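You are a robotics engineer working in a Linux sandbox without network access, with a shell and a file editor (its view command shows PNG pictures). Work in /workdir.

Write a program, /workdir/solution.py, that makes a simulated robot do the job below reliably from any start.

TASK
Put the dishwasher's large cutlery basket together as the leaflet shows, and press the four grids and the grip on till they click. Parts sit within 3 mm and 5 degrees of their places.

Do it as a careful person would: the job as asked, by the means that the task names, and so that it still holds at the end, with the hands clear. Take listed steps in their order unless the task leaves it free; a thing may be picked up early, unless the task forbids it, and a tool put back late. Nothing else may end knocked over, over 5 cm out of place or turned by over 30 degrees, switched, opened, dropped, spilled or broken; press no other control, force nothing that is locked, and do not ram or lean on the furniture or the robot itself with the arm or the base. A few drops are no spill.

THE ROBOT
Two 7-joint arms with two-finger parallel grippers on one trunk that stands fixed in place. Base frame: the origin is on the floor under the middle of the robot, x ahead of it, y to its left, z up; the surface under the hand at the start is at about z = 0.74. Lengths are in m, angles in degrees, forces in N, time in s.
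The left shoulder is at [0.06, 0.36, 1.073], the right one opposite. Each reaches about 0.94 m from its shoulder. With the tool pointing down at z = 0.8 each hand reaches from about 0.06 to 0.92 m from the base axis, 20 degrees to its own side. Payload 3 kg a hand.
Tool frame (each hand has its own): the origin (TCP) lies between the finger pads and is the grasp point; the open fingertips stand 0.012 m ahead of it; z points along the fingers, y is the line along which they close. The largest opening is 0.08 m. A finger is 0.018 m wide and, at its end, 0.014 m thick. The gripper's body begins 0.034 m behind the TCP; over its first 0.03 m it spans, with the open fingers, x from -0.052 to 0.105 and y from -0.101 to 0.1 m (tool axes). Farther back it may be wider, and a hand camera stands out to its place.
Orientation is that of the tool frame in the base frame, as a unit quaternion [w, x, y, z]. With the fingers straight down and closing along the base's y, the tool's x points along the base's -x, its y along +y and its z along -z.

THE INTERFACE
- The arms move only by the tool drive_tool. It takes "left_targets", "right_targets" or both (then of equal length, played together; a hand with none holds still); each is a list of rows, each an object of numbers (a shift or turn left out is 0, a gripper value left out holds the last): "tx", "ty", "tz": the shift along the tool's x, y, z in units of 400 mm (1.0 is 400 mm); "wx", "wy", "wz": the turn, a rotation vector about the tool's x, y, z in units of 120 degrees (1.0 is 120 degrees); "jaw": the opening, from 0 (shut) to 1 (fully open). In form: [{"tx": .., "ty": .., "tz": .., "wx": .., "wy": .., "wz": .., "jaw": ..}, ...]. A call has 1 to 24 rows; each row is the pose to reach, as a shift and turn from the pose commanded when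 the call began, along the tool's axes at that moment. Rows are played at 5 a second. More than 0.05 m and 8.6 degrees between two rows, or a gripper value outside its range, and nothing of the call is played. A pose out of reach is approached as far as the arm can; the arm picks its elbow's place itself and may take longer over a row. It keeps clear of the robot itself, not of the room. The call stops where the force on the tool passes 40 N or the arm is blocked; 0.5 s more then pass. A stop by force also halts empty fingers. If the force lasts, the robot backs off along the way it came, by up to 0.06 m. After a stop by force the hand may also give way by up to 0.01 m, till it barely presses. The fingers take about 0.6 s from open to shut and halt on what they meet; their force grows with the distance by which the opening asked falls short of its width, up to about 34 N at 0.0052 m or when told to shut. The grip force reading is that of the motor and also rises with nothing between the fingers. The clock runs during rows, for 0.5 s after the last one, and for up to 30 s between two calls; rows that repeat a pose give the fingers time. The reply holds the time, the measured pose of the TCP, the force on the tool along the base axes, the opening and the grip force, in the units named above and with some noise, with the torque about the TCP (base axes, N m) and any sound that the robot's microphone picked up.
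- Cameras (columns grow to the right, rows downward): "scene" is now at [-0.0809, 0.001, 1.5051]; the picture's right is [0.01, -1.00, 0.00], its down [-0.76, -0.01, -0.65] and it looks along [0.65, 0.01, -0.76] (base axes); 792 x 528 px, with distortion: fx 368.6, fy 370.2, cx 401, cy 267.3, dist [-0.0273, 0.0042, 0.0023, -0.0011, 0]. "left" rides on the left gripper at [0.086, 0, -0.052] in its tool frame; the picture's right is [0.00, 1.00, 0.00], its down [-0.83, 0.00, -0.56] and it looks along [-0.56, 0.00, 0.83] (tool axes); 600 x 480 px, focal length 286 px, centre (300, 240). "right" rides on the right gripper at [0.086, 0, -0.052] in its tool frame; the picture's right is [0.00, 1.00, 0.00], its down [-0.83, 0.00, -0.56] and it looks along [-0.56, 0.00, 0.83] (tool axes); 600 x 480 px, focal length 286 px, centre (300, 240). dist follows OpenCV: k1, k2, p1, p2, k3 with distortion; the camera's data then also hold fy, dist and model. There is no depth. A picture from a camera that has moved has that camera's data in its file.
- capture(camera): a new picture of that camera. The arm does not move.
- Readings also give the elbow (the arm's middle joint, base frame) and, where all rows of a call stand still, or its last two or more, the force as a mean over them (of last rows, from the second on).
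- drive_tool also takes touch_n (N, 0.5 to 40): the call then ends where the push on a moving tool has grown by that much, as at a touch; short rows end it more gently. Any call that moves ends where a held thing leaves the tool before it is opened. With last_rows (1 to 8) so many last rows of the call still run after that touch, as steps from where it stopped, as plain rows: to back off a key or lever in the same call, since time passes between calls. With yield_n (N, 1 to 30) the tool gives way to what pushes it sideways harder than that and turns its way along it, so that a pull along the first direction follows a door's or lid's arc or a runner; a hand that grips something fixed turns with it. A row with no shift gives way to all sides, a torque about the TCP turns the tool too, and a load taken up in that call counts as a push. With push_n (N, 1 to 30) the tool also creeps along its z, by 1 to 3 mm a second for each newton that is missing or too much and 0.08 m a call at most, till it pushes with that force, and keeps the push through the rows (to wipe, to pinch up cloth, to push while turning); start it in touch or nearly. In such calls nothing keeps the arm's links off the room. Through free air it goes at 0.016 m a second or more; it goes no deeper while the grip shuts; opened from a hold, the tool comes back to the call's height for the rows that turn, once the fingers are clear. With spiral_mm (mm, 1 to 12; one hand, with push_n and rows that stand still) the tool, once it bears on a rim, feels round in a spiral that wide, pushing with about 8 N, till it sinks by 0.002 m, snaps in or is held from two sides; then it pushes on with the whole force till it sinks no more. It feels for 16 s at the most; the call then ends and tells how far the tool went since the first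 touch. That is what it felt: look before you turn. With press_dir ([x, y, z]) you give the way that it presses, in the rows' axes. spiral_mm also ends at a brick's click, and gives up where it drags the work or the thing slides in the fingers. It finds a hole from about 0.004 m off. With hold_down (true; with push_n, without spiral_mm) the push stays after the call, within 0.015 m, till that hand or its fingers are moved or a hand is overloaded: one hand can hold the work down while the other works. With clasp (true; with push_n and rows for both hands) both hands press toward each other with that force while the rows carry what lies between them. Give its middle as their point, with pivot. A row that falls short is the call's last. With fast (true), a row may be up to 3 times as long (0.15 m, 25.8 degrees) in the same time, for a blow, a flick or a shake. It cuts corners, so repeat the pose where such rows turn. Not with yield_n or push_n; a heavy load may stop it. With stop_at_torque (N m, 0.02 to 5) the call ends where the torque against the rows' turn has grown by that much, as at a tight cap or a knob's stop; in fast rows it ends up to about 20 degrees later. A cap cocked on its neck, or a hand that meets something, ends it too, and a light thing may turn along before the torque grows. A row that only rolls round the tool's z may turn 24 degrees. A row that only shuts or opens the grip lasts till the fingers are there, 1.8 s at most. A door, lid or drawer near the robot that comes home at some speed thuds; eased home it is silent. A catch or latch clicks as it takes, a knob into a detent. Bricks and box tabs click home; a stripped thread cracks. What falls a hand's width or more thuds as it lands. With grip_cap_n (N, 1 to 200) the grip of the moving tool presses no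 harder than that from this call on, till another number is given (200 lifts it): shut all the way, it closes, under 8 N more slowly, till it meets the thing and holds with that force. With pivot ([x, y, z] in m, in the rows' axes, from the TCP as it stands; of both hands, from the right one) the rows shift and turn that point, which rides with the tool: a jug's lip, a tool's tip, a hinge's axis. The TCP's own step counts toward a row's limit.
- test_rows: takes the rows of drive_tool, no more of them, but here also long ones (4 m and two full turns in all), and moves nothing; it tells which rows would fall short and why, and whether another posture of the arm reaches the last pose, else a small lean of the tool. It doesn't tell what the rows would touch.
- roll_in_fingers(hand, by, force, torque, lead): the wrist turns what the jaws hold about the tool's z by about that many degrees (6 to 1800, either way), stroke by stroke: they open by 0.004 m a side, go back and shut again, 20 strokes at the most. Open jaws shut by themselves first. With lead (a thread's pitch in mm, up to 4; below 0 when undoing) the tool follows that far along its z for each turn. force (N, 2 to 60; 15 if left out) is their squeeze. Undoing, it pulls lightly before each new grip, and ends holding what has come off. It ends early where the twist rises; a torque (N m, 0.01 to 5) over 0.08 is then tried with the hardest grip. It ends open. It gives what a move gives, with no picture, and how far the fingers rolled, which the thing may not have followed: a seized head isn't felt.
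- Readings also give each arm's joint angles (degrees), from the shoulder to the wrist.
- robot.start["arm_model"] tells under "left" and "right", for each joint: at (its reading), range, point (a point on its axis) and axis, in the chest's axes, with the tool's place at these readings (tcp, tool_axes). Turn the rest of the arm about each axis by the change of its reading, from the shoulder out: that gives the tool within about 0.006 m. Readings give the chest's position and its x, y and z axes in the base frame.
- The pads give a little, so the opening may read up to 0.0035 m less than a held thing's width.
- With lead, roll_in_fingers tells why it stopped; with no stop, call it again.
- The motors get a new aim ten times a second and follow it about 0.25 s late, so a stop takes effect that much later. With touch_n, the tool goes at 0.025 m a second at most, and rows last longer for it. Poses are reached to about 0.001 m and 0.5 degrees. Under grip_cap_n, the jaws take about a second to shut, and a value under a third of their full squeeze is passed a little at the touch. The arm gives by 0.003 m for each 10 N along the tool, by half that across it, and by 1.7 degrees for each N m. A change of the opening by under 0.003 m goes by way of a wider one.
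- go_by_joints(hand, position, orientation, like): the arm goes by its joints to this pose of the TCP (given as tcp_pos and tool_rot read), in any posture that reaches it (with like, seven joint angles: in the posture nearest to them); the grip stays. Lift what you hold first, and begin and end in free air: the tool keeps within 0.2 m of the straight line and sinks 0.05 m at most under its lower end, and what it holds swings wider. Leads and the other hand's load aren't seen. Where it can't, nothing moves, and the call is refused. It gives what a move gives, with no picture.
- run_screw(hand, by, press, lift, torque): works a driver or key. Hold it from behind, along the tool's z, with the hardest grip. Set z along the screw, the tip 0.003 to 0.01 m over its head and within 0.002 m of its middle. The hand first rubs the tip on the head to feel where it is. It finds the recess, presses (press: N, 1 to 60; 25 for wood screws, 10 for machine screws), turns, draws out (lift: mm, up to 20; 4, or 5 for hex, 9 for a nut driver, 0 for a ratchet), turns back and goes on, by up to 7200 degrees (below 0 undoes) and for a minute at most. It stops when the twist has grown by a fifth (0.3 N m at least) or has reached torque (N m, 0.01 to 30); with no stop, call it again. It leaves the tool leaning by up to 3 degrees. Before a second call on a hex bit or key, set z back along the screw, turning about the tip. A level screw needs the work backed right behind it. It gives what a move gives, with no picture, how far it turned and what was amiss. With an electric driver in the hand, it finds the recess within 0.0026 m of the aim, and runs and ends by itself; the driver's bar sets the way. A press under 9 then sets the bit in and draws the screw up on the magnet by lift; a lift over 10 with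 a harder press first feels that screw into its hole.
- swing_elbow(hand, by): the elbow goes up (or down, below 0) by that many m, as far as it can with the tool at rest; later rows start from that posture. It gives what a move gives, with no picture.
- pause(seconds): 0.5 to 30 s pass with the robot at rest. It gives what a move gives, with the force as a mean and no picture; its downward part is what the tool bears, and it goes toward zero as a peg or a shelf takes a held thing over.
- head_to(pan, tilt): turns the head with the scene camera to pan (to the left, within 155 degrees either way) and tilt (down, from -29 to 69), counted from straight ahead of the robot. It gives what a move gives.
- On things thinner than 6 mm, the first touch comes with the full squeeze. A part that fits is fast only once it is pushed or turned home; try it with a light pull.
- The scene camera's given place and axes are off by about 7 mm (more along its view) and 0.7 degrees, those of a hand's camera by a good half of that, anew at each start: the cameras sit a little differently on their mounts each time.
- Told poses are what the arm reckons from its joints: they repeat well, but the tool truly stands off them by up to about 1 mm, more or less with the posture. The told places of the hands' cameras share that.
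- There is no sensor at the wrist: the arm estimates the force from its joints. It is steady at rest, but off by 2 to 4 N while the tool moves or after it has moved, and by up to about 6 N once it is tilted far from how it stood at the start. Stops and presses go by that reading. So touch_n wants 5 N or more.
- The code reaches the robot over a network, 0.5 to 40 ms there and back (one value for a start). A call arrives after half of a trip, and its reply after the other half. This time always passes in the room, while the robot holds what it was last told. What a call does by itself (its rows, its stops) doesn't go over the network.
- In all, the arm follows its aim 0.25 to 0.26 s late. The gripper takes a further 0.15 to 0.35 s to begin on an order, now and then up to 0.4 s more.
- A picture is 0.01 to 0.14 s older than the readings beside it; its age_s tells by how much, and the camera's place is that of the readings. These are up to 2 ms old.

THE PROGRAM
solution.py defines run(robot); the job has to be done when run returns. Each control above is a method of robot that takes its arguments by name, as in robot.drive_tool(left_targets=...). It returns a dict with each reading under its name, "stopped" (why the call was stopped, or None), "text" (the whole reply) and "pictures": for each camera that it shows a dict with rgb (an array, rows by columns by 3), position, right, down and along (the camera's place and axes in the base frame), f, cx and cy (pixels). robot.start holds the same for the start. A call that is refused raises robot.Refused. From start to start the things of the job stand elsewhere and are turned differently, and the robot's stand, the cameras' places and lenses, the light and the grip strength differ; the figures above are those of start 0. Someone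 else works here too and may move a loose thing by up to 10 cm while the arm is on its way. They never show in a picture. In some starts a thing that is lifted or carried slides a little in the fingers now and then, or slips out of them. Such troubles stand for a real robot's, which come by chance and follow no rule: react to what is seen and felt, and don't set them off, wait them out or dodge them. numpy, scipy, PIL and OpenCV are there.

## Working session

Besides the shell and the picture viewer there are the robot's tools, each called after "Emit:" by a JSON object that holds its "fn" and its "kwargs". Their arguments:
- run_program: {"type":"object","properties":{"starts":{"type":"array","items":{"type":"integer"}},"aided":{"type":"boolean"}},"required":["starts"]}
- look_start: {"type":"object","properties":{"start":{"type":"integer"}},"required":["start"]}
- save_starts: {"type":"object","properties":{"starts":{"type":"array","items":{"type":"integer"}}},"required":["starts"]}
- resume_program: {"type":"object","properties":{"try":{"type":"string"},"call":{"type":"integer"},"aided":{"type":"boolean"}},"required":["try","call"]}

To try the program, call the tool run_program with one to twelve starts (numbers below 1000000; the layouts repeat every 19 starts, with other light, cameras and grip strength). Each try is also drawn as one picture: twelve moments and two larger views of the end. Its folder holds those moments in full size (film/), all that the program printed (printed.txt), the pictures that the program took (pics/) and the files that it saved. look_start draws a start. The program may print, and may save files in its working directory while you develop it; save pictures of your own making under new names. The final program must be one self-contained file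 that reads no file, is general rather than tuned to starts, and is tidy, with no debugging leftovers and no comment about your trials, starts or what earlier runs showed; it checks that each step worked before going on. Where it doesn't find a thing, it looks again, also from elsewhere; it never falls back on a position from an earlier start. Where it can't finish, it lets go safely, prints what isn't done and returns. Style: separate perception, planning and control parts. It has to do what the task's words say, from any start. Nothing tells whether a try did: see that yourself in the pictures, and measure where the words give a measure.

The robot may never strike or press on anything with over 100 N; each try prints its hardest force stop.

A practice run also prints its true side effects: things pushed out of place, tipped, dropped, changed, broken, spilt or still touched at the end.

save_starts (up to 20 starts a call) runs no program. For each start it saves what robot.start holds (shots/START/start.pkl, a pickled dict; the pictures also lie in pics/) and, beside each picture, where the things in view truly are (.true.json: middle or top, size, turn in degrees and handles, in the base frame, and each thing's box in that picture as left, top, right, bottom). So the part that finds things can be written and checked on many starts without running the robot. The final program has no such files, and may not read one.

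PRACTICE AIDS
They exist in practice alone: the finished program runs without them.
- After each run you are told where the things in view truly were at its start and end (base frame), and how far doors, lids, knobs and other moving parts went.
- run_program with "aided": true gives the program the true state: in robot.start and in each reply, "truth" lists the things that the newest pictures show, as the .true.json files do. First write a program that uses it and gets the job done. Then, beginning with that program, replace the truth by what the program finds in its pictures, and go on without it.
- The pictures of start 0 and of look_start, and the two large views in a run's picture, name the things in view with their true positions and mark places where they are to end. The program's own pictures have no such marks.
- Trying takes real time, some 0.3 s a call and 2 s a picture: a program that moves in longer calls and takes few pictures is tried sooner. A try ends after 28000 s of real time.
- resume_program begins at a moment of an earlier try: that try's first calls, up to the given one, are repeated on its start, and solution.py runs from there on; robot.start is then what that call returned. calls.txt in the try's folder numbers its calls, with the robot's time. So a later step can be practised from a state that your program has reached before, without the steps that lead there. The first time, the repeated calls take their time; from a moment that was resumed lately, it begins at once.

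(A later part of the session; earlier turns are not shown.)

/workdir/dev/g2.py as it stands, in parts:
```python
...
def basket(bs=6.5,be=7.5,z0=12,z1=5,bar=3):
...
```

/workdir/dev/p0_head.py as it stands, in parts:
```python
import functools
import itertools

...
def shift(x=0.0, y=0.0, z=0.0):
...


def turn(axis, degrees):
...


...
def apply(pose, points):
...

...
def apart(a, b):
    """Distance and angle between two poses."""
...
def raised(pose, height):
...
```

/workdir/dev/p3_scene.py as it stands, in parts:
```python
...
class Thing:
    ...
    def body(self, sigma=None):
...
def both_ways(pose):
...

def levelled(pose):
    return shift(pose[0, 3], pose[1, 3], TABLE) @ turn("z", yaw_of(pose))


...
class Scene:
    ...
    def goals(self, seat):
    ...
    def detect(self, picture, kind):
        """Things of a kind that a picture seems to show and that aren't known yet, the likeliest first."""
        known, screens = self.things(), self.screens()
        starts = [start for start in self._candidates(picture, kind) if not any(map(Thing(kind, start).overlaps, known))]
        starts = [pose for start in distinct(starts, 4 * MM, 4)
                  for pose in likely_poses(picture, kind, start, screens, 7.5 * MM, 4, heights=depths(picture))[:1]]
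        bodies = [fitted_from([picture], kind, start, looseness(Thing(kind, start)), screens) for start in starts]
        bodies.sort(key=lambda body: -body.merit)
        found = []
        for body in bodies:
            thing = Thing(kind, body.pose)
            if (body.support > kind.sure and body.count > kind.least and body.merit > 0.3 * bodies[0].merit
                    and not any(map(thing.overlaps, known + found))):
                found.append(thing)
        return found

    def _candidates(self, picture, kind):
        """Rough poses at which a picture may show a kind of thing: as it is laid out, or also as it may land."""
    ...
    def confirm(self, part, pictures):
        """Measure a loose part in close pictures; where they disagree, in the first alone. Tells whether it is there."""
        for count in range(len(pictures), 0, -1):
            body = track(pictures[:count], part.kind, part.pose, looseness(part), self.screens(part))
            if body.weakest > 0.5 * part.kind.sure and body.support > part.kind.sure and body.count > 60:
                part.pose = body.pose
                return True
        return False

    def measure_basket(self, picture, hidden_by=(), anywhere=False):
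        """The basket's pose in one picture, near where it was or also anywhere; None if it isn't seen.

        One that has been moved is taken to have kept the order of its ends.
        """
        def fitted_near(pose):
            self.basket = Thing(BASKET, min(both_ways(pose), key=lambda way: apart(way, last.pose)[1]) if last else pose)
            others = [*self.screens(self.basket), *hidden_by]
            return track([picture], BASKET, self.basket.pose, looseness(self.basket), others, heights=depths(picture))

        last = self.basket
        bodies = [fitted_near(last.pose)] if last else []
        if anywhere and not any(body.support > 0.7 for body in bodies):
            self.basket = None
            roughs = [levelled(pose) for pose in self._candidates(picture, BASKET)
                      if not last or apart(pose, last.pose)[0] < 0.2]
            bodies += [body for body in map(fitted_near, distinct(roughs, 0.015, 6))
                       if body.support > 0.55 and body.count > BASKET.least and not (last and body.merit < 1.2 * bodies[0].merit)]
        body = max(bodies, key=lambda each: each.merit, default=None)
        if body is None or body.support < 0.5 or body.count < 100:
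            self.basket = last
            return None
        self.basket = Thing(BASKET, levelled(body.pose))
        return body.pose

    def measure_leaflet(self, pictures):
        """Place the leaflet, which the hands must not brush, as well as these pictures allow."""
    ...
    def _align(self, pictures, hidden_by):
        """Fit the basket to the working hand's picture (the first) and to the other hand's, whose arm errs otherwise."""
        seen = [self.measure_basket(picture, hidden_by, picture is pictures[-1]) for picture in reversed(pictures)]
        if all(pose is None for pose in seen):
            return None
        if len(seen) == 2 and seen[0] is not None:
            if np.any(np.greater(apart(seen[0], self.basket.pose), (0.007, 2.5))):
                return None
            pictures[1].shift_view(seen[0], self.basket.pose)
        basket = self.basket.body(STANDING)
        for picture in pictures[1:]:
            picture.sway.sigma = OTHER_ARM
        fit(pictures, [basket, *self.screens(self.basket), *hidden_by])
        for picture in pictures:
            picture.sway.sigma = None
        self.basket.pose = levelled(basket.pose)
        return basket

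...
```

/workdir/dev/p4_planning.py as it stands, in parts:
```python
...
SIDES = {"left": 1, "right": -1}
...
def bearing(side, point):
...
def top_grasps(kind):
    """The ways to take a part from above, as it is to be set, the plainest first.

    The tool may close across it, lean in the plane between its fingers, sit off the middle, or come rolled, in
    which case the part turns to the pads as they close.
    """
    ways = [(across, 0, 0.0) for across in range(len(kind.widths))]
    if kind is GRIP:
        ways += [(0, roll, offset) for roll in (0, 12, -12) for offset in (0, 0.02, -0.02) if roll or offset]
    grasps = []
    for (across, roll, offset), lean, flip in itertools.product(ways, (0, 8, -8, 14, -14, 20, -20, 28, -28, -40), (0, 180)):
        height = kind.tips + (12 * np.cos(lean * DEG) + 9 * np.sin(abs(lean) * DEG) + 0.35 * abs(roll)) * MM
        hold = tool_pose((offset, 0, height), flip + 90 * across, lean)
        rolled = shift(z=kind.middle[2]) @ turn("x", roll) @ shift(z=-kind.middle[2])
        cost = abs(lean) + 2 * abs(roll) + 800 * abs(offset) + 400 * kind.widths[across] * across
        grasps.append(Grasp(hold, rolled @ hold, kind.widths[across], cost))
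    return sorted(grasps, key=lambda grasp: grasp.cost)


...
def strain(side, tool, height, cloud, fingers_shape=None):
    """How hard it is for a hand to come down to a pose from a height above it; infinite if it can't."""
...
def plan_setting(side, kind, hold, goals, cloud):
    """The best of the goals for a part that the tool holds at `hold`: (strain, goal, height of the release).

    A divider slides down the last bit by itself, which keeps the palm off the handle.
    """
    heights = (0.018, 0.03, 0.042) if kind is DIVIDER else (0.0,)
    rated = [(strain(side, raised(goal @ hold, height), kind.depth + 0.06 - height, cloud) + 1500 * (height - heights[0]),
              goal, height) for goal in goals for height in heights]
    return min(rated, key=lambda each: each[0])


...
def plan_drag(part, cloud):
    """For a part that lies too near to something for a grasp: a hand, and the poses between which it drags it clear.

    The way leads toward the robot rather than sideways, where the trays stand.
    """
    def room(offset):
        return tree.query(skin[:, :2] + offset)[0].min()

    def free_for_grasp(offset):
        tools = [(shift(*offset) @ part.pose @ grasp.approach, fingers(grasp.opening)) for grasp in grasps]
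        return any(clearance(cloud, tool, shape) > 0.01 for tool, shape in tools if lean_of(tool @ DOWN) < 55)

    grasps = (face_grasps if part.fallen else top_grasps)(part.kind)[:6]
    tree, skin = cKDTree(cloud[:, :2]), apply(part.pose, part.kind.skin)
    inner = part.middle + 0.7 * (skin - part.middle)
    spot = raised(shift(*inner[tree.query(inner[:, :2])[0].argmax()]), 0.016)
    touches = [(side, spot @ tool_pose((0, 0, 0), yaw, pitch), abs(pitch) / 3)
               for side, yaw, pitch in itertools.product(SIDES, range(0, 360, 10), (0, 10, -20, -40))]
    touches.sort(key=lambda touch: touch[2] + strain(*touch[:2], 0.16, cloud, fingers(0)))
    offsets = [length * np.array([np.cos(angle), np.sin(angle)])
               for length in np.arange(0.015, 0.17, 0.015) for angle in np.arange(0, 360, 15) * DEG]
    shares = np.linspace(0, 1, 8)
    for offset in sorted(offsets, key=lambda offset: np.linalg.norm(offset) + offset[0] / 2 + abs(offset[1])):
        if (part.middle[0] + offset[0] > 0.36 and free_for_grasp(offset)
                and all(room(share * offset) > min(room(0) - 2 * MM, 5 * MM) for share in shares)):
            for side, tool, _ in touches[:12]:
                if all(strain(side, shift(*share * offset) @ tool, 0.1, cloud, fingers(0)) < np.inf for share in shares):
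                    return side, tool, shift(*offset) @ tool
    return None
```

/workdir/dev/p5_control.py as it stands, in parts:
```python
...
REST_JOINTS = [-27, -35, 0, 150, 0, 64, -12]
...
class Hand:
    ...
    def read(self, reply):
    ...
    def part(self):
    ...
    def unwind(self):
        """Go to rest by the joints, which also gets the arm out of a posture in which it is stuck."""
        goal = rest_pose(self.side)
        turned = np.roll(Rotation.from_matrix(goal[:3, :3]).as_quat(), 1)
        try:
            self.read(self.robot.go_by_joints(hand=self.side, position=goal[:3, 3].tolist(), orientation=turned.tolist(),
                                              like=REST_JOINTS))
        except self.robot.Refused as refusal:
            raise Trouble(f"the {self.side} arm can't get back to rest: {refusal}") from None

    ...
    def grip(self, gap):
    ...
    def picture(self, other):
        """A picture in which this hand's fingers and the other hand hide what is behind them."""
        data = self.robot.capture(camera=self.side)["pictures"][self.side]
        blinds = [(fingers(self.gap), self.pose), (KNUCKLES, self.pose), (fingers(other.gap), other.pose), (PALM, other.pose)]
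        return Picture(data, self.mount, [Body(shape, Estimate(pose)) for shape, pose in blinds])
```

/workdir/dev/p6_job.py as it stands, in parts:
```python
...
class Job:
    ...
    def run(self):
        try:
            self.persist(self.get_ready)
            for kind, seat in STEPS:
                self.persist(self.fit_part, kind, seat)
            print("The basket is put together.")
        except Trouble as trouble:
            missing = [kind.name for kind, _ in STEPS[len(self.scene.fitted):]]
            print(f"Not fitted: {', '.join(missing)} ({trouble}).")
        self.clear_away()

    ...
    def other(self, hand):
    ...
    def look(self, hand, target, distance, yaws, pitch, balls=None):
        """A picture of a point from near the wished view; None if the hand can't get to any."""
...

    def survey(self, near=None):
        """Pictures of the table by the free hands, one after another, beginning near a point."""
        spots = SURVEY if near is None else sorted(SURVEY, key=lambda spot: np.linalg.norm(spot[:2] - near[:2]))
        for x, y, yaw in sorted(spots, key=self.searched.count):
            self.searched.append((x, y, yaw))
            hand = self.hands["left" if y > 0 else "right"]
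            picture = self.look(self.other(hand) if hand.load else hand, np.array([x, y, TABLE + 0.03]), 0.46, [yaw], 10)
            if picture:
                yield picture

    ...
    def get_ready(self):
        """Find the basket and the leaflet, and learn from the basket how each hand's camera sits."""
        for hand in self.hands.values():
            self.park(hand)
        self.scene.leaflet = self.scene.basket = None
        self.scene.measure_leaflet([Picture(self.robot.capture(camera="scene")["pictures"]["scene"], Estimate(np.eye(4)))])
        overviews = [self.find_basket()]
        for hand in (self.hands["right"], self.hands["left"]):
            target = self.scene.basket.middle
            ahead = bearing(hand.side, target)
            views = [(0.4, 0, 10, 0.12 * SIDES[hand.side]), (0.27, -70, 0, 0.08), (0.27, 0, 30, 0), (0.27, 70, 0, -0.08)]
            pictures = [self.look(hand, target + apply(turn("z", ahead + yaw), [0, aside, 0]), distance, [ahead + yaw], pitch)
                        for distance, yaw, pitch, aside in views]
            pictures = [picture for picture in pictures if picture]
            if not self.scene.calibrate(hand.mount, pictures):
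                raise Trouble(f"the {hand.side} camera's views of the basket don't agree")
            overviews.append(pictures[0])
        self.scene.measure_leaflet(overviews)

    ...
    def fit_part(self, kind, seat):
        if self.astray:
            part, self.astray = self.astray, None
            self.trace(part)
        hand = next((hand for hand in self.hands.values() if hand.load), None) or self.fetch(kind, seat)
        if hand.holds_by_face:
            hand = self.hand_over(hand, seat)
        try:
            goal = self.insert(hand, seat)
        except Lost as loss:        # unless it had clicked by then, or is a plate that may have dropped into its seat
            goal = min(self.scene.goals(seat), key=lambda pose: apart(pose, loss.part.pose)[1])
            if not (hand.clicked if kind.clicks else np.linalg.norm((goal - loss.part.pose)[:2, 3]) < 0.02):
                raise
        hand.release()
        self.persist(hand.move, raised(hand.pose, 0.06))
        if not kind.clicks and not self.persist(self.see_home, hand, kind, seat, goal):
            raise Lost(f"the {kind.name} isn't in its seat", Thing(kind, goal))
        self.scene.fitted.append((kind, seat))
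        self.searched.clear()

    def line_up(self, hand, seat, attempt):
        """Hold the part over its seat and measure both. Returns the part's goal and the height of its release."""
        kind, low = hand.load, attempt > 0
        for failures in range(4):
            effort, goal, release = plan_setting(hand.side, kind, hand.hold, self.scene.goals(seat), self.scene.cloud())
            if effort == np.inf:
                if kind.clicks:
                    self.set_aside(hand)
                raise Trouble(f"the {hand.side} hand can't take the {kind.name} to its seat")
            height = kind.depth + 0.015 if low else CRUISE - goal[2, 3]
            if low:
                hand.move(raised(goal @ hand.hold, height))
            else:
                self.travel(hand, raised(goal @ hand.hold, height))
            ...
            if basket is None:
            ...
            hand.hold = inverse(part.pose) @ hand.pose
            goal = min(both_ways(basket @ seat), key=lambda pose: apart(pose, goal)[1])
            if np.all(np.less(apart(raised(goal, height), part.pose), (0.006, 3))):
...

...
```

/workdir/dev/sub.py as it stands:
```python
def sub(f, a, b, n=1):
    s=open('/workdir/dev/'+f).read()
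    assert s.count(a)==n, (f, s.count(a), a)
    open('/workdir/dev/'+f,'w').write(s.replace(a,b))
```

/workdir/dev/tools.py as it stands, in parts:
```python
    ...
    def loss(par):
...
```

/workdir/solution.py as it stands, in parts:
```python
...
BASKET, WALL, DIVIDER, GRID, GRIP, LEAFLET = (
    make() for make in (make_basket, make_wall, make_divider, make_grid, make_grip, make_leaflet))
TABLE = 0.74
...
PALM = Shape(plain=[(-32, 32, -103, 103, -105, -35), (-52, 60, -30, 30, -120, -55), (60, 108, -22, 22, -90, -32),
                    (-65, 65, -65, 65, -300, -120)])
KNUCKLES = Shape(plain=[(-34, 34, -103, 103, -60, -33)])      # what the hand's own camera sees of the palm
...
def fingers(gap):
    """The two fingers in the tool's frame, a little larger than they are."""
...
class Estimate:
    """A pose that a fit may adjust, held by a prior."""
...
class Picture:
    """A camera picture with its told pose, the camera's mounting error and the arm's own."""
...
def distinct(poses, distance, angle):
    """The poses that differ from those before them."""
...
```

```bash
cd /workdir/dev; python3 - <<'E'
from sub import sub
sub('p0_head.py','import functools\n','''"""Put the dishwasher's large cutlery basket together as its leaflet shows.

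The handle wall goes in first, then the four dividers, the four grids and the grip. Things are found by fitting
models of their edges to the pictures of the hand cameras. Each part is measured again in the fingers, together with
the basket, and lowered into its seat by touch. A plate is then checked by sight, a grid or the grip by its click.

The file holds, in this order: geometry, the parts' models, perception, planning, control, and the job itself.
"""

import functools
''')
sub('p3_scene.py','''        starts = [start for start in self._candidates(picture, kind) if not any(map(Thing(kind, start).overlaps, known))]
''','''        starts = [pose for pose in self._candidates(picture, kind) if not any(map(Thing(kind, pose).overlaps, known))]
''')
sub('p3_scene.py','"""Measure a loose part in close pictures; where they disagree, in the first alone. Tells whether it is there."""','"""Measure a loose part in close pictures, or in the first alone if they disagree. Tells whether it is there."""')
sub('p3_scene.py','''            self.basket = Thing(BASKET, min(both_ways(pose), key=lambda way: apart(way, last.pose)[1]) if last else pose)
''','''            self.basket = Thing(BASKET, least_turned(both_ways(pose), last.pose) if last else pose)
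''')
sub('p3_scene.py','''            bodies += [body for body in map(fitted_near, distinct(roughs, 0.015, 6))
                       if body.support > 0.55 and body.count > BASKET.least and not (last and body.merit < 1.2 * bodies[0].merit)]
''','''            to_beat = 1.2 * bodies[0].merit if last else 0
            bodies += [body for body in map(fitted_near, distinct(roughs, 0.015, 6))
                       if body.support > 0.55 and body.count > BASKET.least and body.merit >= to_beat]
''')
sub('p3_scene.py','''def levelled(pose):''','''def least_turned(poses, reference):
    return min(poses, key=lambda pose: apart(pose, reference)[1])


def levelled(pose):''')
sub('p3_scene.py','''"""Fit the basket to the working hand's picture (the first) and to the other hand's, whose arm errs otherwise."""''','''"""Fit the basket to the working hand's picture (the first) and to the other's, whose arm errs otherwise."""''')
sub('p4_planning.py','''    grasps = []
    for (across, roll, offset), lean, flip in itertools.product(ways, (0, 8, -8, 14, -14, 20, -20, 28, -28, -40), (0, 180)):
''','''    grasps, leans = [], (0, 8, -8, 14, -14, 20, -20, 28, -28, -40)
    for (across, roll, offset), lean, flip in itertools.product(ways, leans, (0, 180)):
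''')
sub('p4_planning.py','''    heights = (0.018, 0.03, 0.042) if kind is DIVIDER else (0.0,)
    rated = [(strain(side, raised(goal @ hold, height), kind.depth + 0.06 - height, cloud) + 1500 * (height - heights[0]),
              goal, height) for goal in goals for height in heights]
    return min(rated, key=lambda each: each[0])
''','''    def rating(goal, height):
        tool = raised(goal @ hold, height)
        return strain(side, tool, kind.depth + 0.06 - height, cloud) + 1500 * (height - heights[0])

    heights = (0.018, 0.03, 0.042) if kind is DIVIDER else (0.0,)
    rated = [(rating(goal, height), goal, height) for goal in goals for height in heights]
    return min(rated, key=lambda each: each[0])
''')
sub('p4_planning.py','''                if all(strain(side, shift(*share * offset) @ tool, 0.1, cloud, fingers(0)) < np.inf for share in shares):
''','''                way = [shift(*share * offset) @ tool for share in shares]
                if all(strain(side, pose, 0.1, cloud, fingers(0)) < np.inf for pose in way):
''')
sub('p5_control.py','''            self.read(self.robot.go_by_joints(hand=self.side, position=goal[:3, 3].tolist(), orientation=turned.tolist(),
                                              like=REST_JOINTS))
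''','''            self.read(self.robot.go_by_joints(hand=self.side, position=goal[:3, 3].tolist(),
                                              orientation=turned.tolist(), like=REST_JOINTS))
''')
sub('p5_control.py','''        blinds = [(fingers(self.gap), self.pose), (KNUCKLES, self.pose), (fingers(other.gap), other.pose), (PALM, other.pose)]
''','''        blinds = [(fingers(self.gap), self.pose), (KNUCKLES, self.pose),
                  (fingers(other.gap), other.pose), (PALM, other.pose)]
''')
sub('p6_job.py','''            hand = self.hands["left" if y > 0 else "right"]
            picture = self.look(self.other(hand) if hand.load else hand, np.array([x, y, TABLE + 0.03]), 0.46, [yaw], 10)
''','''            hand, place = self.hands["left" if y > 0 else "right"], np.array([x, y, TABLE + 0.03])
            picture = self.look(self.other(hand) if hand.load else hand, place, 0.46, [yaw], 10)
''')
sub('p6_job.py','''        self.scene.measure_leaflet([Picture(self.robot.capture(camera="scene")["pictures"]["scene"], Estimate(np.eye(4)))])
''','''        from_head = Picture(self.robot.capture(camera="scene")["pictures"]["scene"], Estimate(np.eye(4)))
        self.scene.measure_leaflet([from_head])
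''')
sub('p6_job.py','''            target = self.scene.basket.middle
            ahead = bearing(hand.side, target)
            views = [(0.4, 0, 10, 0.12 * SIDES[hand.side]), (0.27, -70, 0, 0.08), (0.27, 0, 30, 0), (0.27, 70, 0, -0.08)]
            pictures = [self.look(hand, target + apply(turn("z", ahead + yaw), [0, aside, 0]), distance, [ahead + yaw], pitch)
                        for distance, yaw, pitch, aside in views]
            pictures = [picture for picture in pictures if picture]
''','''            pictures = [picture for picture in self.look_around(hand, self.scene.basket.middle) if picture]
''')
sub('p6_job.py','''    def survey(self, near=None):''','''    def look_around(self, hand, target):
        """Pictures of a point from afar and from three sides, in which it shows at different places."""
        ahead, outward = bearing(hand.side, target), 0.12 * SIDES[hand.side]
        views = [(0.4, ahead, 10, outward), (0.27, ahead - 70, 0, 0.08), (0.27, ahead, 30, 0),
                 (0.27, ahead + 70, 0, -0.08)]
        for distance, yaw, pitch, aside in views:
            yield self.look(hand, target + apply(turn("z", yaw), [0, aside, 0]), distance, [yaw], pitch)

    def survey(self, near=None):''')
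sub('p6_job.py','''min(self.scene.goals(seat), key=lambda pose: apart(pose, loss.part.pose)[1])''','''least_turned(self.scene.goals(seat), loss.part.pose)''')
sub('p6_job.py','''min(both_ways(basket @ seat), key=lambda pose: apart(pose, goal)[1])''','''least_turned(both_ways(basket @ seat), goal)''')
sub('p6_job.py','''        except Trouble as trouble:
            missing =''','''        except (Trouble, self.robot.Refused) as trouble:
            missing =''')
E
awk 'length>120{print FILENAME": "FNR": "length}' p[0-6]_*.py; ./mk.sh; head -c 900 ../solution.py; grep -n -i -E "start [0-9]|run [0-9]|debug|trial|open\(|pickle|truth|time\." ../solution.py
```

```text
"""Put the dishwasher's large cutlery basket together as its leaflet shows.

The handle wall goes in first, then the four dividers, the four grids and the grip. Things are found by fitting
models of their edges to the pictures of the hand cameras. Each part is measured again in the fingers, together with
the basket, and lowered into its seat by touch. A plate is then checked by sight, a grid or the grip by its click.

The file holds, in this order: geometry, the parts' models, perception, planning, control, and the job itself.
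"""

import functools
import itertools

import cv2
import numpy as np
from scipy.ndimage import maximum_filter
from scipy.spatial import cKDTree
from scipy.spatial.transform import Rotation

MM = 0.001
DEG = np.pi / 180


# ======================================================================================
# Geometry: poses are 4 x 4 matrices, lengths in m, angl
```

Emit:
{"fn": "run_program", "kwargs": {"starts": [76,77,78,79,80,81,82,83,84,85,86,87], "aided": false}}

```text
start 76: the program ran to its end; ended at 511 s after 293 calls; force stops 0; side effects: none; picture: runs/024_start76/film.png
truly, at the start (base frame, m): large cutlery basket middle [0.533, 0.048, 0.786], turned -33.0 degrees; handle wall middle [0.534, 0.379, 0.808], turned -87.0 degrees; small divider middle [0.626, 0.439, 0.788], turned -87.0 degrees; small divider middle [0.632, 0.329, 0.788], turned -87.0 degrees; small divider middle [0.721, 0.444, 0.788], turned -87.0 degrees; small divider middle [0.726, 0.334, 0.788], turned -87.0 degrees; spoon grid middle [0.77, -0.174, 0.756], turned -93.0 degrees; spoon grid middle [0.688, -0.294, 0.756], turned 169.0 degrees; spoon grid middle [0.619, -0.386, 0.756], turned -7.0 degrees; spoon grid middle [0.489, -0.346, 0.756], turned 5.0 degrees; handle grip middle [0.798, -0.322, 0.752], turned 29.0 degrees; parts tray middle [0.676, -0.327, 0.746], turned -89.0 degrees; parts tray middle [0.639, 0.384, 0.754], turned -87.0 degrees; cutlery basket leaflet middle [0.923, 0.047, 0.873], turned -89.0 degrees
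truly, at the end (base frame, m): large cutlery basket middle [0.528, 0.04, 0.786], turned -33.0 degrees; handle wall middle [0.528, 0.04, 0.808], turned -33.0 degrees; small divider middle [0.48, 0.033, 0.788], turned -123.0 degrees; small divider middle [0.577, 0.046, 0.788], turned -124.0 degrees; small divider middle [0.515, 0.086, 0.788], turned -124.0 degrees; small divider middle [0.542, -0.007, 0.788], turned -123.0 degrees; spoon grid middle [0.449, 0.054, 0.838], turned -33.0 degrees; spoon grid middle [0.484, 0.107, 0.838], turned 147.0 degrees; spoon grid middle [0.573, -0.027, 0.838], turned 147.0 degrees; spoon grid middle [0.607, 0.026, 0.838], turned 147.0 degrees; handle grip middle [0.528, 0.04, 0.87], turned -32.0 degrees; dish soap bar middle [0.605, -0.7, 0.748], turned -87.0 degrees; parts tray middle [0.642, 0.385, 0.754], turned -87.0 degrees
The basket is put together.

start 77: the program ran to its end; ended at 553 s after 321 calls; force stops 0; side effects: none; picture: runs/024_start77/film.png
truly, at the start (base frame, m): large cutlery basket middle [0.536, 0.075, 0.786], turned 9.0 degrees; handle wall middle [0.527, 0.416, 0.808], turned -97.0 degrees; small divider middle [0.628, 0.459, 0.788], turned -97.0 degrees; small divider middle [0.615, 0.35, 0.788], turned -97.0 degrees; small divider middle [0.722, 0.448, 0.788], turned -97.0 degrees; small divider middle [0.709, 0.339, 0.788], turned -97.0 degrees; spoon grid middle [0.752, -0.173, 0.755], turned 60.0 degrees; spoon grid middle [0.612, -0.077, 0.752], turned 98.0 degrees; spoon grid middle [0.775, -0.385, 0.757], turned 119.0 degrees; spoon grid middle [0.454, -0.242, 0.755], turned 135.0 degrees; handle grip middle [0.889, -0.24, 0.748], turned -111.0 degrees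; parts tray middle [0.653, -0.337, 0.746], turned -93.0 degrees; parts tray middle [0.631, 0.404, 0.754], turned -97.0 degrees
truly, at the end (base frame, m): large cutlery basket middle [0.535, 0.075, 0.786], turned 8.0 degrees; handle wall middle [0.534, 0.076, 0.808], turned -172.0 degrees; small divider middle [0.502, 0.039, 0.788], turned 98.0 degrees; small divider middle [0.576, 0.049, 0.788], turned -82.0 degrees; small divider middle [0.567, 0.112, 0.788], turned 99.0 degrees; small divider middle [0.493, 0.101, 0.788], turned -81.0 degrees; spoon grid middle [0.603, 0.117, 0.838], turned -172.0 degrees; spoon grid middle [0.457, 0.096, 0.838], turned 8.0 degrees; spoon grid middle [0.612, 0.055, 0.838], turned 9.0 degrees; spoon grid middle [0.466, 0.033, 0.838], turned -171.0 degrees; handle grip middle [0.534, 0.076, 0.87], turned 8.0 degrees; parts tray middle [0.632, 0.404, 0.754], turned -97.0 degrees; dish soap bar middle [0.605, -0.7, 0.748], turned -87.0 degrees
The basket is put together.

start 78: the program ran to its end; ended at 483 s after 294 calls; force stops 0; side effects: none; picture: runs/024_start78/film.png
truly, at the start (base frame, m): large cutlery basket middle [0.62, -0.025, 0.786], turned -161.0 degrees; handle wall middle [0.522, 0.282, 0.808], turned -85.0 degrees; small divider middle [0.612, 0.345, 0.788], turned -85.0 degrees; small divider middle [0.622, 0.236, 0.788], turned -85.0 degrees; small divider middle [0.707, 0.354, 0.788], turned -85.0 degrees; small divider middle [0.717, 0.244, 0.788], turned -85.0 degrees; spoon grid middle [0.533, -0.407, 0.758], turned 85.0 degrees; spoon grid middle [0.845, -0.447, 0.758], turned -56.0 degrees; spoon grid middle [0.476, -0.267, 0.752], turned -132.0 degrees; spoon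 grid middle [0.606, -0.522, 0.756], turned 42.0 degrees; handle grip middle [0.758, -0.55, 0.752], turned -142.0 degrees; parts tray middle [0.627, 0.291, 0.754], turned -85.0 degrees; cutlery basket leaflet middle [0.905, -0.086, 0.873], turned -85.0 degrees
truly, at the end (base frame, m): large cutlery basket middle [0.621, -0.026, 0.786], turned -160.0 degrees; handle wall middle [0.621, -0.026, 0.808], turned 21.0 degrees; small divider middle [0.666, -0.042, 0.788], turned -70.0 degrees; small divider middle [0.597, -0.068, 0.788], turned -70.0 degrees; small divider middle [0.644, 0.017, 0.788], turned -70.0 degrees; small divider middle [0.575, -0.009, 0.788], turned -69.0 degrees; spoon grid middle [0.701, -0.03, 0.838], turned 20.0 degrees; spoon grid middle [0.679, 0.029, 0.838], turned 20.0 degrees; spoon grid middle [0.563, -0.081, 0.838], turned -159.0 degrees; spoon grid middle [0.541, -0.022, 0.838], turned 21.0 degrees; handle grip middle [0.621, -0.026, 0.87], turned -160.0 degrees
The basket is put together.

start 79: the program ran to its end; ended at 502 s after 293 calls; force stops 0; side effects: none; picture: runs/024_start79/film.png
truly, at the start (base frame, m): large cutlery basket middle [0.622, 0.019, 0.786], turned -36.0 degrees; handle wall middle [0.593, 0.387, 0.808], turned -91.0 degrees; small divider middle [0.689, 0.44, 0.788], turned -91.0 degrees; small divider middle [0.687, 0.33, 0.788], turned -91.0 degrees; small divider middle [0.784, 0.439, 0.788], turned -91.0 degrees; small divider middle [0.782, 0.329, 0.788], turned -91.0 degrees; spoon grid middle [0.547, -0.191, 0.755], turned 58.0 degrees; spoon grid middle [0.663, -0.278, 0.757], turned 133.0 degrees; spoon grid middle [0.718, -0.458, 0.757], turned -163.0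 degrees; spoon grid middle [0.593, -0.39, 0.756], turned 135.0 degrees; handle grip middle [0.83, -0.349, 0.752], turned -149.0 degrees; parts tray middle [0.707, -0.366, 0.746], turned -95.0 degrees; parts tray middle [0.698, 0.385, 0.754], turned -91.0 degrees
truly, at the end (base frame, m): large cutlery basket middle [0.622, 0.018, 0.786], turned -37.0 degrees; handle wall middle [0.622, 0.018, 0.808], turned -37.0 degrees; small divider middle [0.574, 0.015, 0.788], turned -127.0 degrees; small divider middle [0.671, 0.021, 0.788], turned -127.0 degrees; small divider middle [0.611, 0.065, 0.788], turned -127.0 degrees; small divider middle [0.633, -0.029, 0.788], turned -126.0 degrees; spoon grid middle [0.662, -0.052, 0.838], turned 143.0 degrees; spoon grid middle [0.544, 0.037, 0.838], turned 143.0 degrees; spoon grid middle [0.7, -0.001, 0.838], turned -37.0 degrees; spoon grid middle [0.582, 0.087, 0.838], turned 143.0 degrees; handle grip middle [0.622, 0.018, 0.87], turned 143.0 degrees
truly, parts that move: teal mailer left inner wall turns from 90 (shut) to 0 (open) degrees: 0 at the start, 0 to 0 on the way, 0 at the end
The basket is put together.

start 80: the program ran to its end; ended at 672 s after 377 calls; force stops 0; side effects: none; picture: runs/024_start80/film.png
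truly, at the start (base frame, m): large cutlery basket middle [0.679, -0.015, 0.786], turned -85.0 degrees; handle wall middle [0.528, 0.304, 0.808], turned -88.0 degrees; small divider middle [0.621, 0.363, 0.788], turned -88.0 degrees; small divider middle [0.626, 0.253, 0.788], turned -88.0 degrees; small divider middle [0.716, 0.367, 0.788], turned -88.0 degrees; small divider middle [0.72, 0.257, 0.788], turned -88.0 degrees; spoon grid middle [0.674, -0.244, 0.757], turned 67.0 degrees; spoon grid middle [0.476, 0.057, 0.752], turned -36.0 degrees; spoon grid middle [0.492, -0.315, 0.756], turned 96.0 degrees; spoon grid middle [0.653, -0.465, 0.758], turned 141.0 degrees; handle grip middle [0.522, -0.097, 0.748], turned -7.0 degrees; parts tray middle [0.633, 0.309, 0.754], turned -88.0 degrees; parts tray middle [0.675, -0.333, 0.746], turned -92.0 degrees; cutlery basket leaflet middle [0.92, 0.025, 0.873], turned -90.0 degrees
truly, at the end (base frame, m): large cutlery basket middle [0.679, -0.015, 0.786], turned -85.0 degrees; handle wall middle [0.679, -0.015, 0.808], turned -85.0 degrees; small divider middle [0.708, 0.024, 0.788], turned 5.0 degrees; small divider middle [0.713, -0.049, 0.788], turned 4.0 degrees; small divider middle [0.645, 0.02, 0.788], turned 4.0 degrees; small divider middle [0.65, -0.054, 0.788], turned 4.0 degrees; spoon grid middle [0.653, -0.091, 0.838], turned 94.0 degrees; spoon grid middle [0.642, 0.056, 0.838], turned -86.0 degrees; spoon grid middle [0.705, 0.061, 0.838], turned 95.0 degrees; spoon grid middle [0.716, -0.086, 0.838], turned -85.0 degrees; handle grip middle [0.679, -0.015, 0.87], turned -85.0 degrees; dish soap bar middle [0.605, -0.7, 0.748], turned -87.0 degrees
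truly, parts that move: teal mailer left inner wall turns from 90 (shut) to 0 (open) degrees: 0 at the start, 0 to 0 on the way, 0 at the end
Trying again: a grid isn't where it was.
Trying again: the grip can't be lined up with its seat.
Trying again: the grip can't be lined up with its seat.
The basket is put together.

start 81: the program ran to its end; ended at 504 s after 298 calls; force stops 0; side effects: none; picture: runs/024_start81/film.png
truly, at the start (base frame, m): large cutlery basket middle [0.463, 0.021, 0.786], turned -24.0 degrees; handle wall middle [0.566, 0.428, 0.808], turned -97.0 degrees; small divider middle [0.668, 0.471, 0.788], turned -97.0 degrees; small divider middle [0.653, 0.362, 0.788], turned -97.0 degrees; small divider middle [0.762, 0.458, 0.788], turned -97.0 degrees; small divider middle [0.748, 0.349, 0.788], turned -97.0 degrees; spoon grid middle [0.688, -0.338, 0.756], turned 164.0 degrees; spoon grid middle [0.756, -0.205, 0.758], turned 152.0 degrees; spoon grid middle [0.646, -0.169, 0.755], turned -141.0 degrees; spoon grid middle [0.72, -0.463, 0.758], turned -145.0 degrees; handle grip middle [0.581, -0.354, 0.752], turned 155.0 degrees; parts tray middle [0.683, -0.334, 0.746], turned -91.0 degrees; parts tray middle [0.671, 0.415, 0.754], turned -97.0 degrees
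truly, at the end (base frame, m): large cutlery basket middle [0.464, 0.019, 0.786], turned -23.0 degrees; handle wall middle [0.464, 0.018, 0.808], turned 157.0 degrees; small divider middle [0.51, 0.033, 0.788], turned 67.0 degrees; small divider middle [0.417, 0.004, 0.788], turned -114.0 degrees; small divider middle [0.442, 0.062, 0.788], turned 67.0 degrees; small divider middle [0.485, -0.025, 0.788], turned -114.0 degrees; spoon grid middle [0.519, -0.039, 0.838], turned -24.0 degrees; spoon grid middle [0.383, 0.019, 0.838], turned 157.0 degrees; spoon grid middle [0.544, 0.018, 0.838], turned -23.0 degrees; spoon grid middle [0.408, 0.077, 0.838], turned 157.0 degrees; handle grip middle [0.464, 0.018, 0.87], turned 156.0 degrees; dish soap bar middle [0.605, -0.7, 0.748], turned -87.0 degrees
The basket is put together.

start 82: the program ran to its end; ended at 501 s after 293 calls; force stops 0; side effects: none; picture: runs/024_start82/film.png
truly, at the start (base frame, m): large cutlery basket middle [0.535, 0.018, 0.786], turned -152.0 degrees; handle wall middle [0.577, 0.362, 0.808], turned -88.0 degrees; small divider middle [0.671, 0.42, 0.788], turned -88.0 degrees; small divider middle [0.674, 0.311, 0.788], turned -88.0 degrees; small divider middle [0.766, 0.424, 0.788], turned -88.0 degrees; small divider middle [0.769, 0.314, 0.788], turned -88.0 degrees; spoon grid middle [0.513, -0.317, 0.755], turned 47.0 degrees; spoon grid middle [0.578, -0.154, 0.752], turned 128.0 degrees; spoon grid middle [0.689, -0.458, 0.756], turned -100.0 degrees; spoon grid middle [0.728, -0.064, 0.752], turned -7.0 degrees; handle grip middle [0.607, -0.375, 0.752], turned 145.0 degrees; parts tray middle [0.703, -0.401, 0.746], turned -100.0 degrees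; parts tray middle [0.682, 0.366, 0.754], turned -88.0 degrees
truly, at the end (base frame, m): large cutlery basket middle [0.534, 0.021, 0.786], turned -152.0 degrees; handle wall middle [0.535, 0.021, 0.808], turned 28.0 degrees; small divider middle [0.582, 0.011, 0.788], turned -62.0 degrees; small divider middle [0.517, -0.024, 0.788], turned -62.0 degrees; small divider middle [0.552, 0.067, 0.788], turned -62.0 degrees; small divider middle [0.487, 0.032, 0.788], turned -62.0 degrees; spoon grid middle [0.484, -0.041, 0.838], turned 28.0 degrees; spoon grid middle [0.585, 0.084, 0.838], turned -152.0 degrees; spoon grid middle [0.614, 0.028, 0.838], turned -151.0 degrees; spoon grid middle [0.454, 0.014, 0.838], turned 28.0 degrees; handle grip middle [0.535, 0.021, 0.87], turned -152.0 degrees
The basket is put together.

start 83: the program ran to its end; ended at 504 s after 292 calls; force stops 0; side effects: none; picture: runs/024_start83/film.png
truly, at the start (base frame, m): large cutlery basket middle [0.65, -0.012, 0.786], turned -119.0 degrees; handle wall middle [0.582, 0.38, 0.808], turned -94.0 degrees; small divider middle [0.681, 0.428, 0.788], turned -94.0 degrees; small divider middle [0.673, 0.318, 0.788], turned -94.0 degrees; small divider middle [0.776, 0.421, 0.788], turned -94.0 degrees; small divider middle [0.768, 0.312, 0.788], turned -94.0 degrees; spoon grid middle [0.796, -0.296, 0.756], turned 4.0 degrees; spoon grid middle [0.694, -0.226, 0.755], turned -83.0 degrees; spoon grid middle [0.557, -0.323, 0.758], turned 60.0 degrees; spoon grid middle [0.604, -0.472, 0.757], turned -163.0 degrees; handle grip middle [0.696, -0.432, 0.752], turned -97.0 degrees; parts tray middle [0.687, 0.373, 0.754], turned -94.0 degrees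; parts tray middle [0.722, -0.392, 0.746], turned -88.0 degrees
truly, at the end (base frame, m): large cutlery basket middle [0.65, -0.015, 0.786], turned -120.0 degrees; handle wall middle [0.649, -0.015, 0.808], turned -120.0 degrees; small divider middle [0.641, 0.032, 0.788], turned 150.0 degrees; small divider middle [0.604, -0.032, 0.788], turned -30.0 degrees; small divider middle [0.696, 0.001, 0.788], turned 151.0 degrees; small divider middle [0.659, -0.063, 0.788], turned -30.0 degrees; spoon grid middle [0.641, -0.095, 0.838], turned 61.0 degrees; spoon grid middle [0.659, 0.065, 0.838], turned -119.0 degrees; spoon grid middle [0.714, 0.034, 0.838], turned 60.0 degrees; spoon grid middle [0.586, -0.064, 0.838], turned -119.0 degrees; handle grip middle [0.649, -0.015, 0.87], turned -119.0 degrees
truly, parts that move: teal mailer left inner wall turns from 90 (shut) to 0 (open) degrees: 0 at the start, 0 to 0 on the way, 0 at the end
The basket is put together.

start 84: the program ran to its end; ended at 517 s after 314 calls; force stops 0; side effects: none; picture: runs/024_start84/film.png
truly, at the start (base frame, m): large cutlery basket middle [0.702, -0.067, 0.786], turned -81.0 degrees; handle wall middle [0.634, 0.312, 0.808], turned -93.0 degrees; small divider middle [0.732, 0.361, 0.788], turned -93.0 degrees; small divider middle [0.726, 0.251, 0.788], turned -93.0 degrees; small divider middle [0.827, 0.356, 0.788], turned -93.0 degrees; small divider middle [0.821, 0.246, 0.788], turned -93.0 degrees; spoon grid middle [0.868, -0.467, 0.758], turned 5.0 degrees; spoon grid middle [0.552, -0.122, 0.752], turned -117.0 degrees; spoon grid middle [0.658, -0.521, 0.756], turned 99.0 degrees; spoon grid middle [0.544, -0.515, 0.756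], turned -1.0 degrees; handle grip middle [0.502, -0.237, 0.748], turned -111.0 degrees; parts tray middle [0.726, -0.435, 0.746], turned -89.0 degrees; parts tray middle [0.739, 0.306, 0.754], turned -93.0 degrees
truly, at the end (base frame, m): large cutlery basket middle [0.702, -0.068, 0.786], turned -81.0 degrees; handle wall middle [0.702, -0.069, 0.808], turned -81.0 degrees; small divider middle [0.739, -0.1, 0.788], turned 9.0 degrees; small divider middle [0.677, -0.11, 0.788], turned 9.0 degrees; small divider middle [0.727, -0.027, 0.788], turned 9.0 degrees; small divider middle [0.665, -0.037, 0.788], turned 9.0 degrees; spoon grid middle [0.659, 0.0, 0.838], turned -81.0 degrees; spoon grid middle [0.721, 0.01, 0.838], turned -81.0 degrees; spoon grid middle [0.683, -0.146, 0.838], turned -81.0 degrees; spoon grid middle [0.745, -0.136, 0.838], turned 99.0 degrees; handle grip middle [0.702, -0.069, 0.87], turned -81.0 degrees
truly, parts that move: door lever turns from 0 (shut) to 40 (open) degrees: -0 at the start, -0 to -0 on the way, -0 at the end; teal mailer left inner wall turns from 90 (shut) to 0 (open) degrees: 0 at the start, 0 to 0 on the way, 0 at the end
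The basket is put together.

start 85: the program ran to its end; ended at 500 s after 299 calls; force stops 0; side effects: none; picture: runs/024_start85/film.png
truly, at the start (base frame, m): large cutlery basket middle [0.644, 0.096, 0.786], turned -6.0 degrees; handle wall middle [0.607, 0.437, 0.808], turned -79.0 degrees; small divider middle [0.69, 0.509, 0.788], turned -79.0 degrees; small divider middle [0.711, 0.401, 0.788], turned -79.0 degrees; small divider middle [0.783, 0.527, 0.788], turned -79.0 degrees; small divider middle [0.804, 0.419, 0.788], turned -79.0 degrees; spoon grid middle [0.765, -0.232, 0.757], turned 77.0 degrees; spoon grid middle [0.701, -0.356, 0.756], turned 95.0 degrees; spoon grid middle [0.826, -0.404, 0.756], turned 0.0 degrees; spoon grid middle [0.607, -0.098, 0.752], turned 84.0 degrees; handle grip middle [0.441, -0.323, 0.748], turned 68.0 degrees; parts tray middle [0.745, -0.319, 0.746], turned -91.0 degrees; parts tray middle [0.71, 0.457, 0.754], turned -79.0 degrees
truly, at the end (base frame, m): large cutlery basket middle [0.645, 0.098, 0.786], turned -6.0 degrees; handle wall middle [0.645, 0.099, 0.808], turned -6.0 degrees; small divider middle [0.612, 0.134, 0.788], turned -96.0 degrees; small divider middle [0.678, 0.063, 0.788], turned -96.0 degrees; small divider middle [0.604, 0.072, 0.788], turned -96.0 degrees; small divider middle [0.685, 0.125, 0.788], turned -96.0 degrees; spoon grid middle [0.575, 0.138, 0.838], turned -6.0 degrees; spoon grid middle [0.568, 0.075, 0.838], turned -6.0 degrees; spoon grid middle [0.715, 0.059, 0.838], turned 173.0 degrees; spoon grid middle [0.722, 0.121, 0.838], turned -7.0 degrees; handle grip middle [0.645, 0.099, 0.87], turned -6.0 degrees
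truly, parts that move: teal mailer left inner wall turns from 90 (shut) to 0 (open) degrees: 0 at the start, 0 to 0 on the way, 0 at the end
The basket is put together.

start 86: the program ran to its end; ended at 564 s after 319 calls; force stops 0; side effects: none; picture: runs/024_start86/film.png
truly, at the start (base frame, m): large cutlery basket middle [0.755, 0.006, 0.786], turned 97.0 degrees; handle wall middle [0.611, 0.357, 0.808], turned -94.0 degrees; small divider middle [0.709, 0.405, 0.788], turned -94.0 degrees; small divider middle [0.701, 0.295, 0.788], turned -94.0 degrees; small divider middle [0.804, 0.397, 0.788], turned -94.0 degrees; small divider middle [0.796, 0.288, 0.788], turned -94.0 degrees; spoon grid middle [0.833, -0.338, 0.756], turned 36.0 degrees; spoon grid middle [0.548, 0.034, 0.752], turned -43.0 degrees; spoon grid middle [0.541, -0.271, 0.755], turned 38.0 degrees; spoon grid middle [0.541, -0.427, 0.755], turned 53.0 degrees; handle grip middle [0.645, -0.371, 0.752], turned -24.0 degrees; parts tray middle [0.715, 0.349, 0.754], turned -94.0 degrees; parts tray middle [0.741, -0.4, 0.746], turned -92.0 degrees
truly, at the end (base frame, m): large cutlery basket middle [0.754, 0.005, 0.786], turned 97.0 degrees; handle wall middle [0.754, 0.005, 0.808], turned -83.0 degrees; small divider middle [0.781, 0.045, 0.788], turned 7.0 degrees; small divider middle [0.719, 0.038, 0.788], turned 6.0 degrees; small divider middle [0.79, -0.028, 0.788], turned 7.0 degrees; small divider middle [0.727, -0.036, 0.788], turned 7.0 degrees; spoon grid middle [0.714, 0.074, 0.838], turned 97.0 degrees; spoon grid middle [0.777, 0.082, 0.838], turned -83.0 degrees; spoon grid middle [0.794, -0.065, 0.838], turned 97.0 degrees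; spoon grid middle [0.732, -0.072, 0.838], turned 97.0 degrees; handle grip middle [0.754, 0.005, 0.87], turned 97.0 degrees
The basket is put together.

start 87: the program ran to its end; ended at 531 s after 299 calls; force stops 0; side effects: none; picture: runs/024_start87/film.png
truly, at the start (base frame, m): large cutlery basket middle [0.463, 0.083, 0.786], turned 105.0 degrees; handle wall middle [0.549, 0.405, 0.808], turned -95.0 degrees; small divider middle [0.649, 0.451, 0.788], turned -95.0 degrees; small divider middle [0.639, 0.342, 0.788], turned -95.0 degrees; small divider middle [0.743, 0.443, 0.788], turned -95.0 degrees; small divider middle [0.734, 0.333, 0.788], turned -95.0 degrees; spoon grid middle [0.759, -0.327, 0.756], turned -80.0 degrees; spoon grid middle [0.525, -0.189, 0.758], turned -75.0 degrees; spoon grid middle [0.658, -0.412, 0.758], turned 156.0 degrees; spoon grid middle [0.451, -0.324, 0.756], turned 103.0 degrees; handle grip middle [0.741, -0.235, 0.752], turned -4.0 degrees; parts tray middle [0.631, -0.283, 0.746], turned -85.0 degrees; parts tray middle [0.654, 0.395, 0.754], turned -95.0 degrees; cutlery basket leaflet middle [0.92, 0.025, 0.873], turned -90.0 degrees
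truly, at the end (base frame, m): large cutlery basket middle [0.469, 0.086, 0.786], turned 105.0 degrees; handle wall middle [0.47, 0.087, 0.808], turned 105.0 degrees; small divider middle [0.491, 0.131, 0.788], turned -165.0 degrees; small divider middle [0.51, 0.059, 0.788], turned 15.0 degrees; small divider middle [0.43, 0.114, 0.788], turned -165.0 degrees; small divider middle [0.449, 0.043, 0.788], turned 15.0 degrees; spoon grid middle [0.42, 0.149, 0.838], turned -75.0 degrees; spoon grid middle [0.458, 0.007, 0.838], turned -75.0 degrees; spoon grid middle [0.519, 0.023, 0.838], turned -75.0 degrees; spoon grid middle [0.481, 0.166, 0.838], turned 104.0 degrees; handle grip middle [0.47, 0.087, 0.87], turned 105.0 degrees; dish soap bar middle [0.605, -0.7, 0.748], turned -87.0 degrees
The basket is put together.
```

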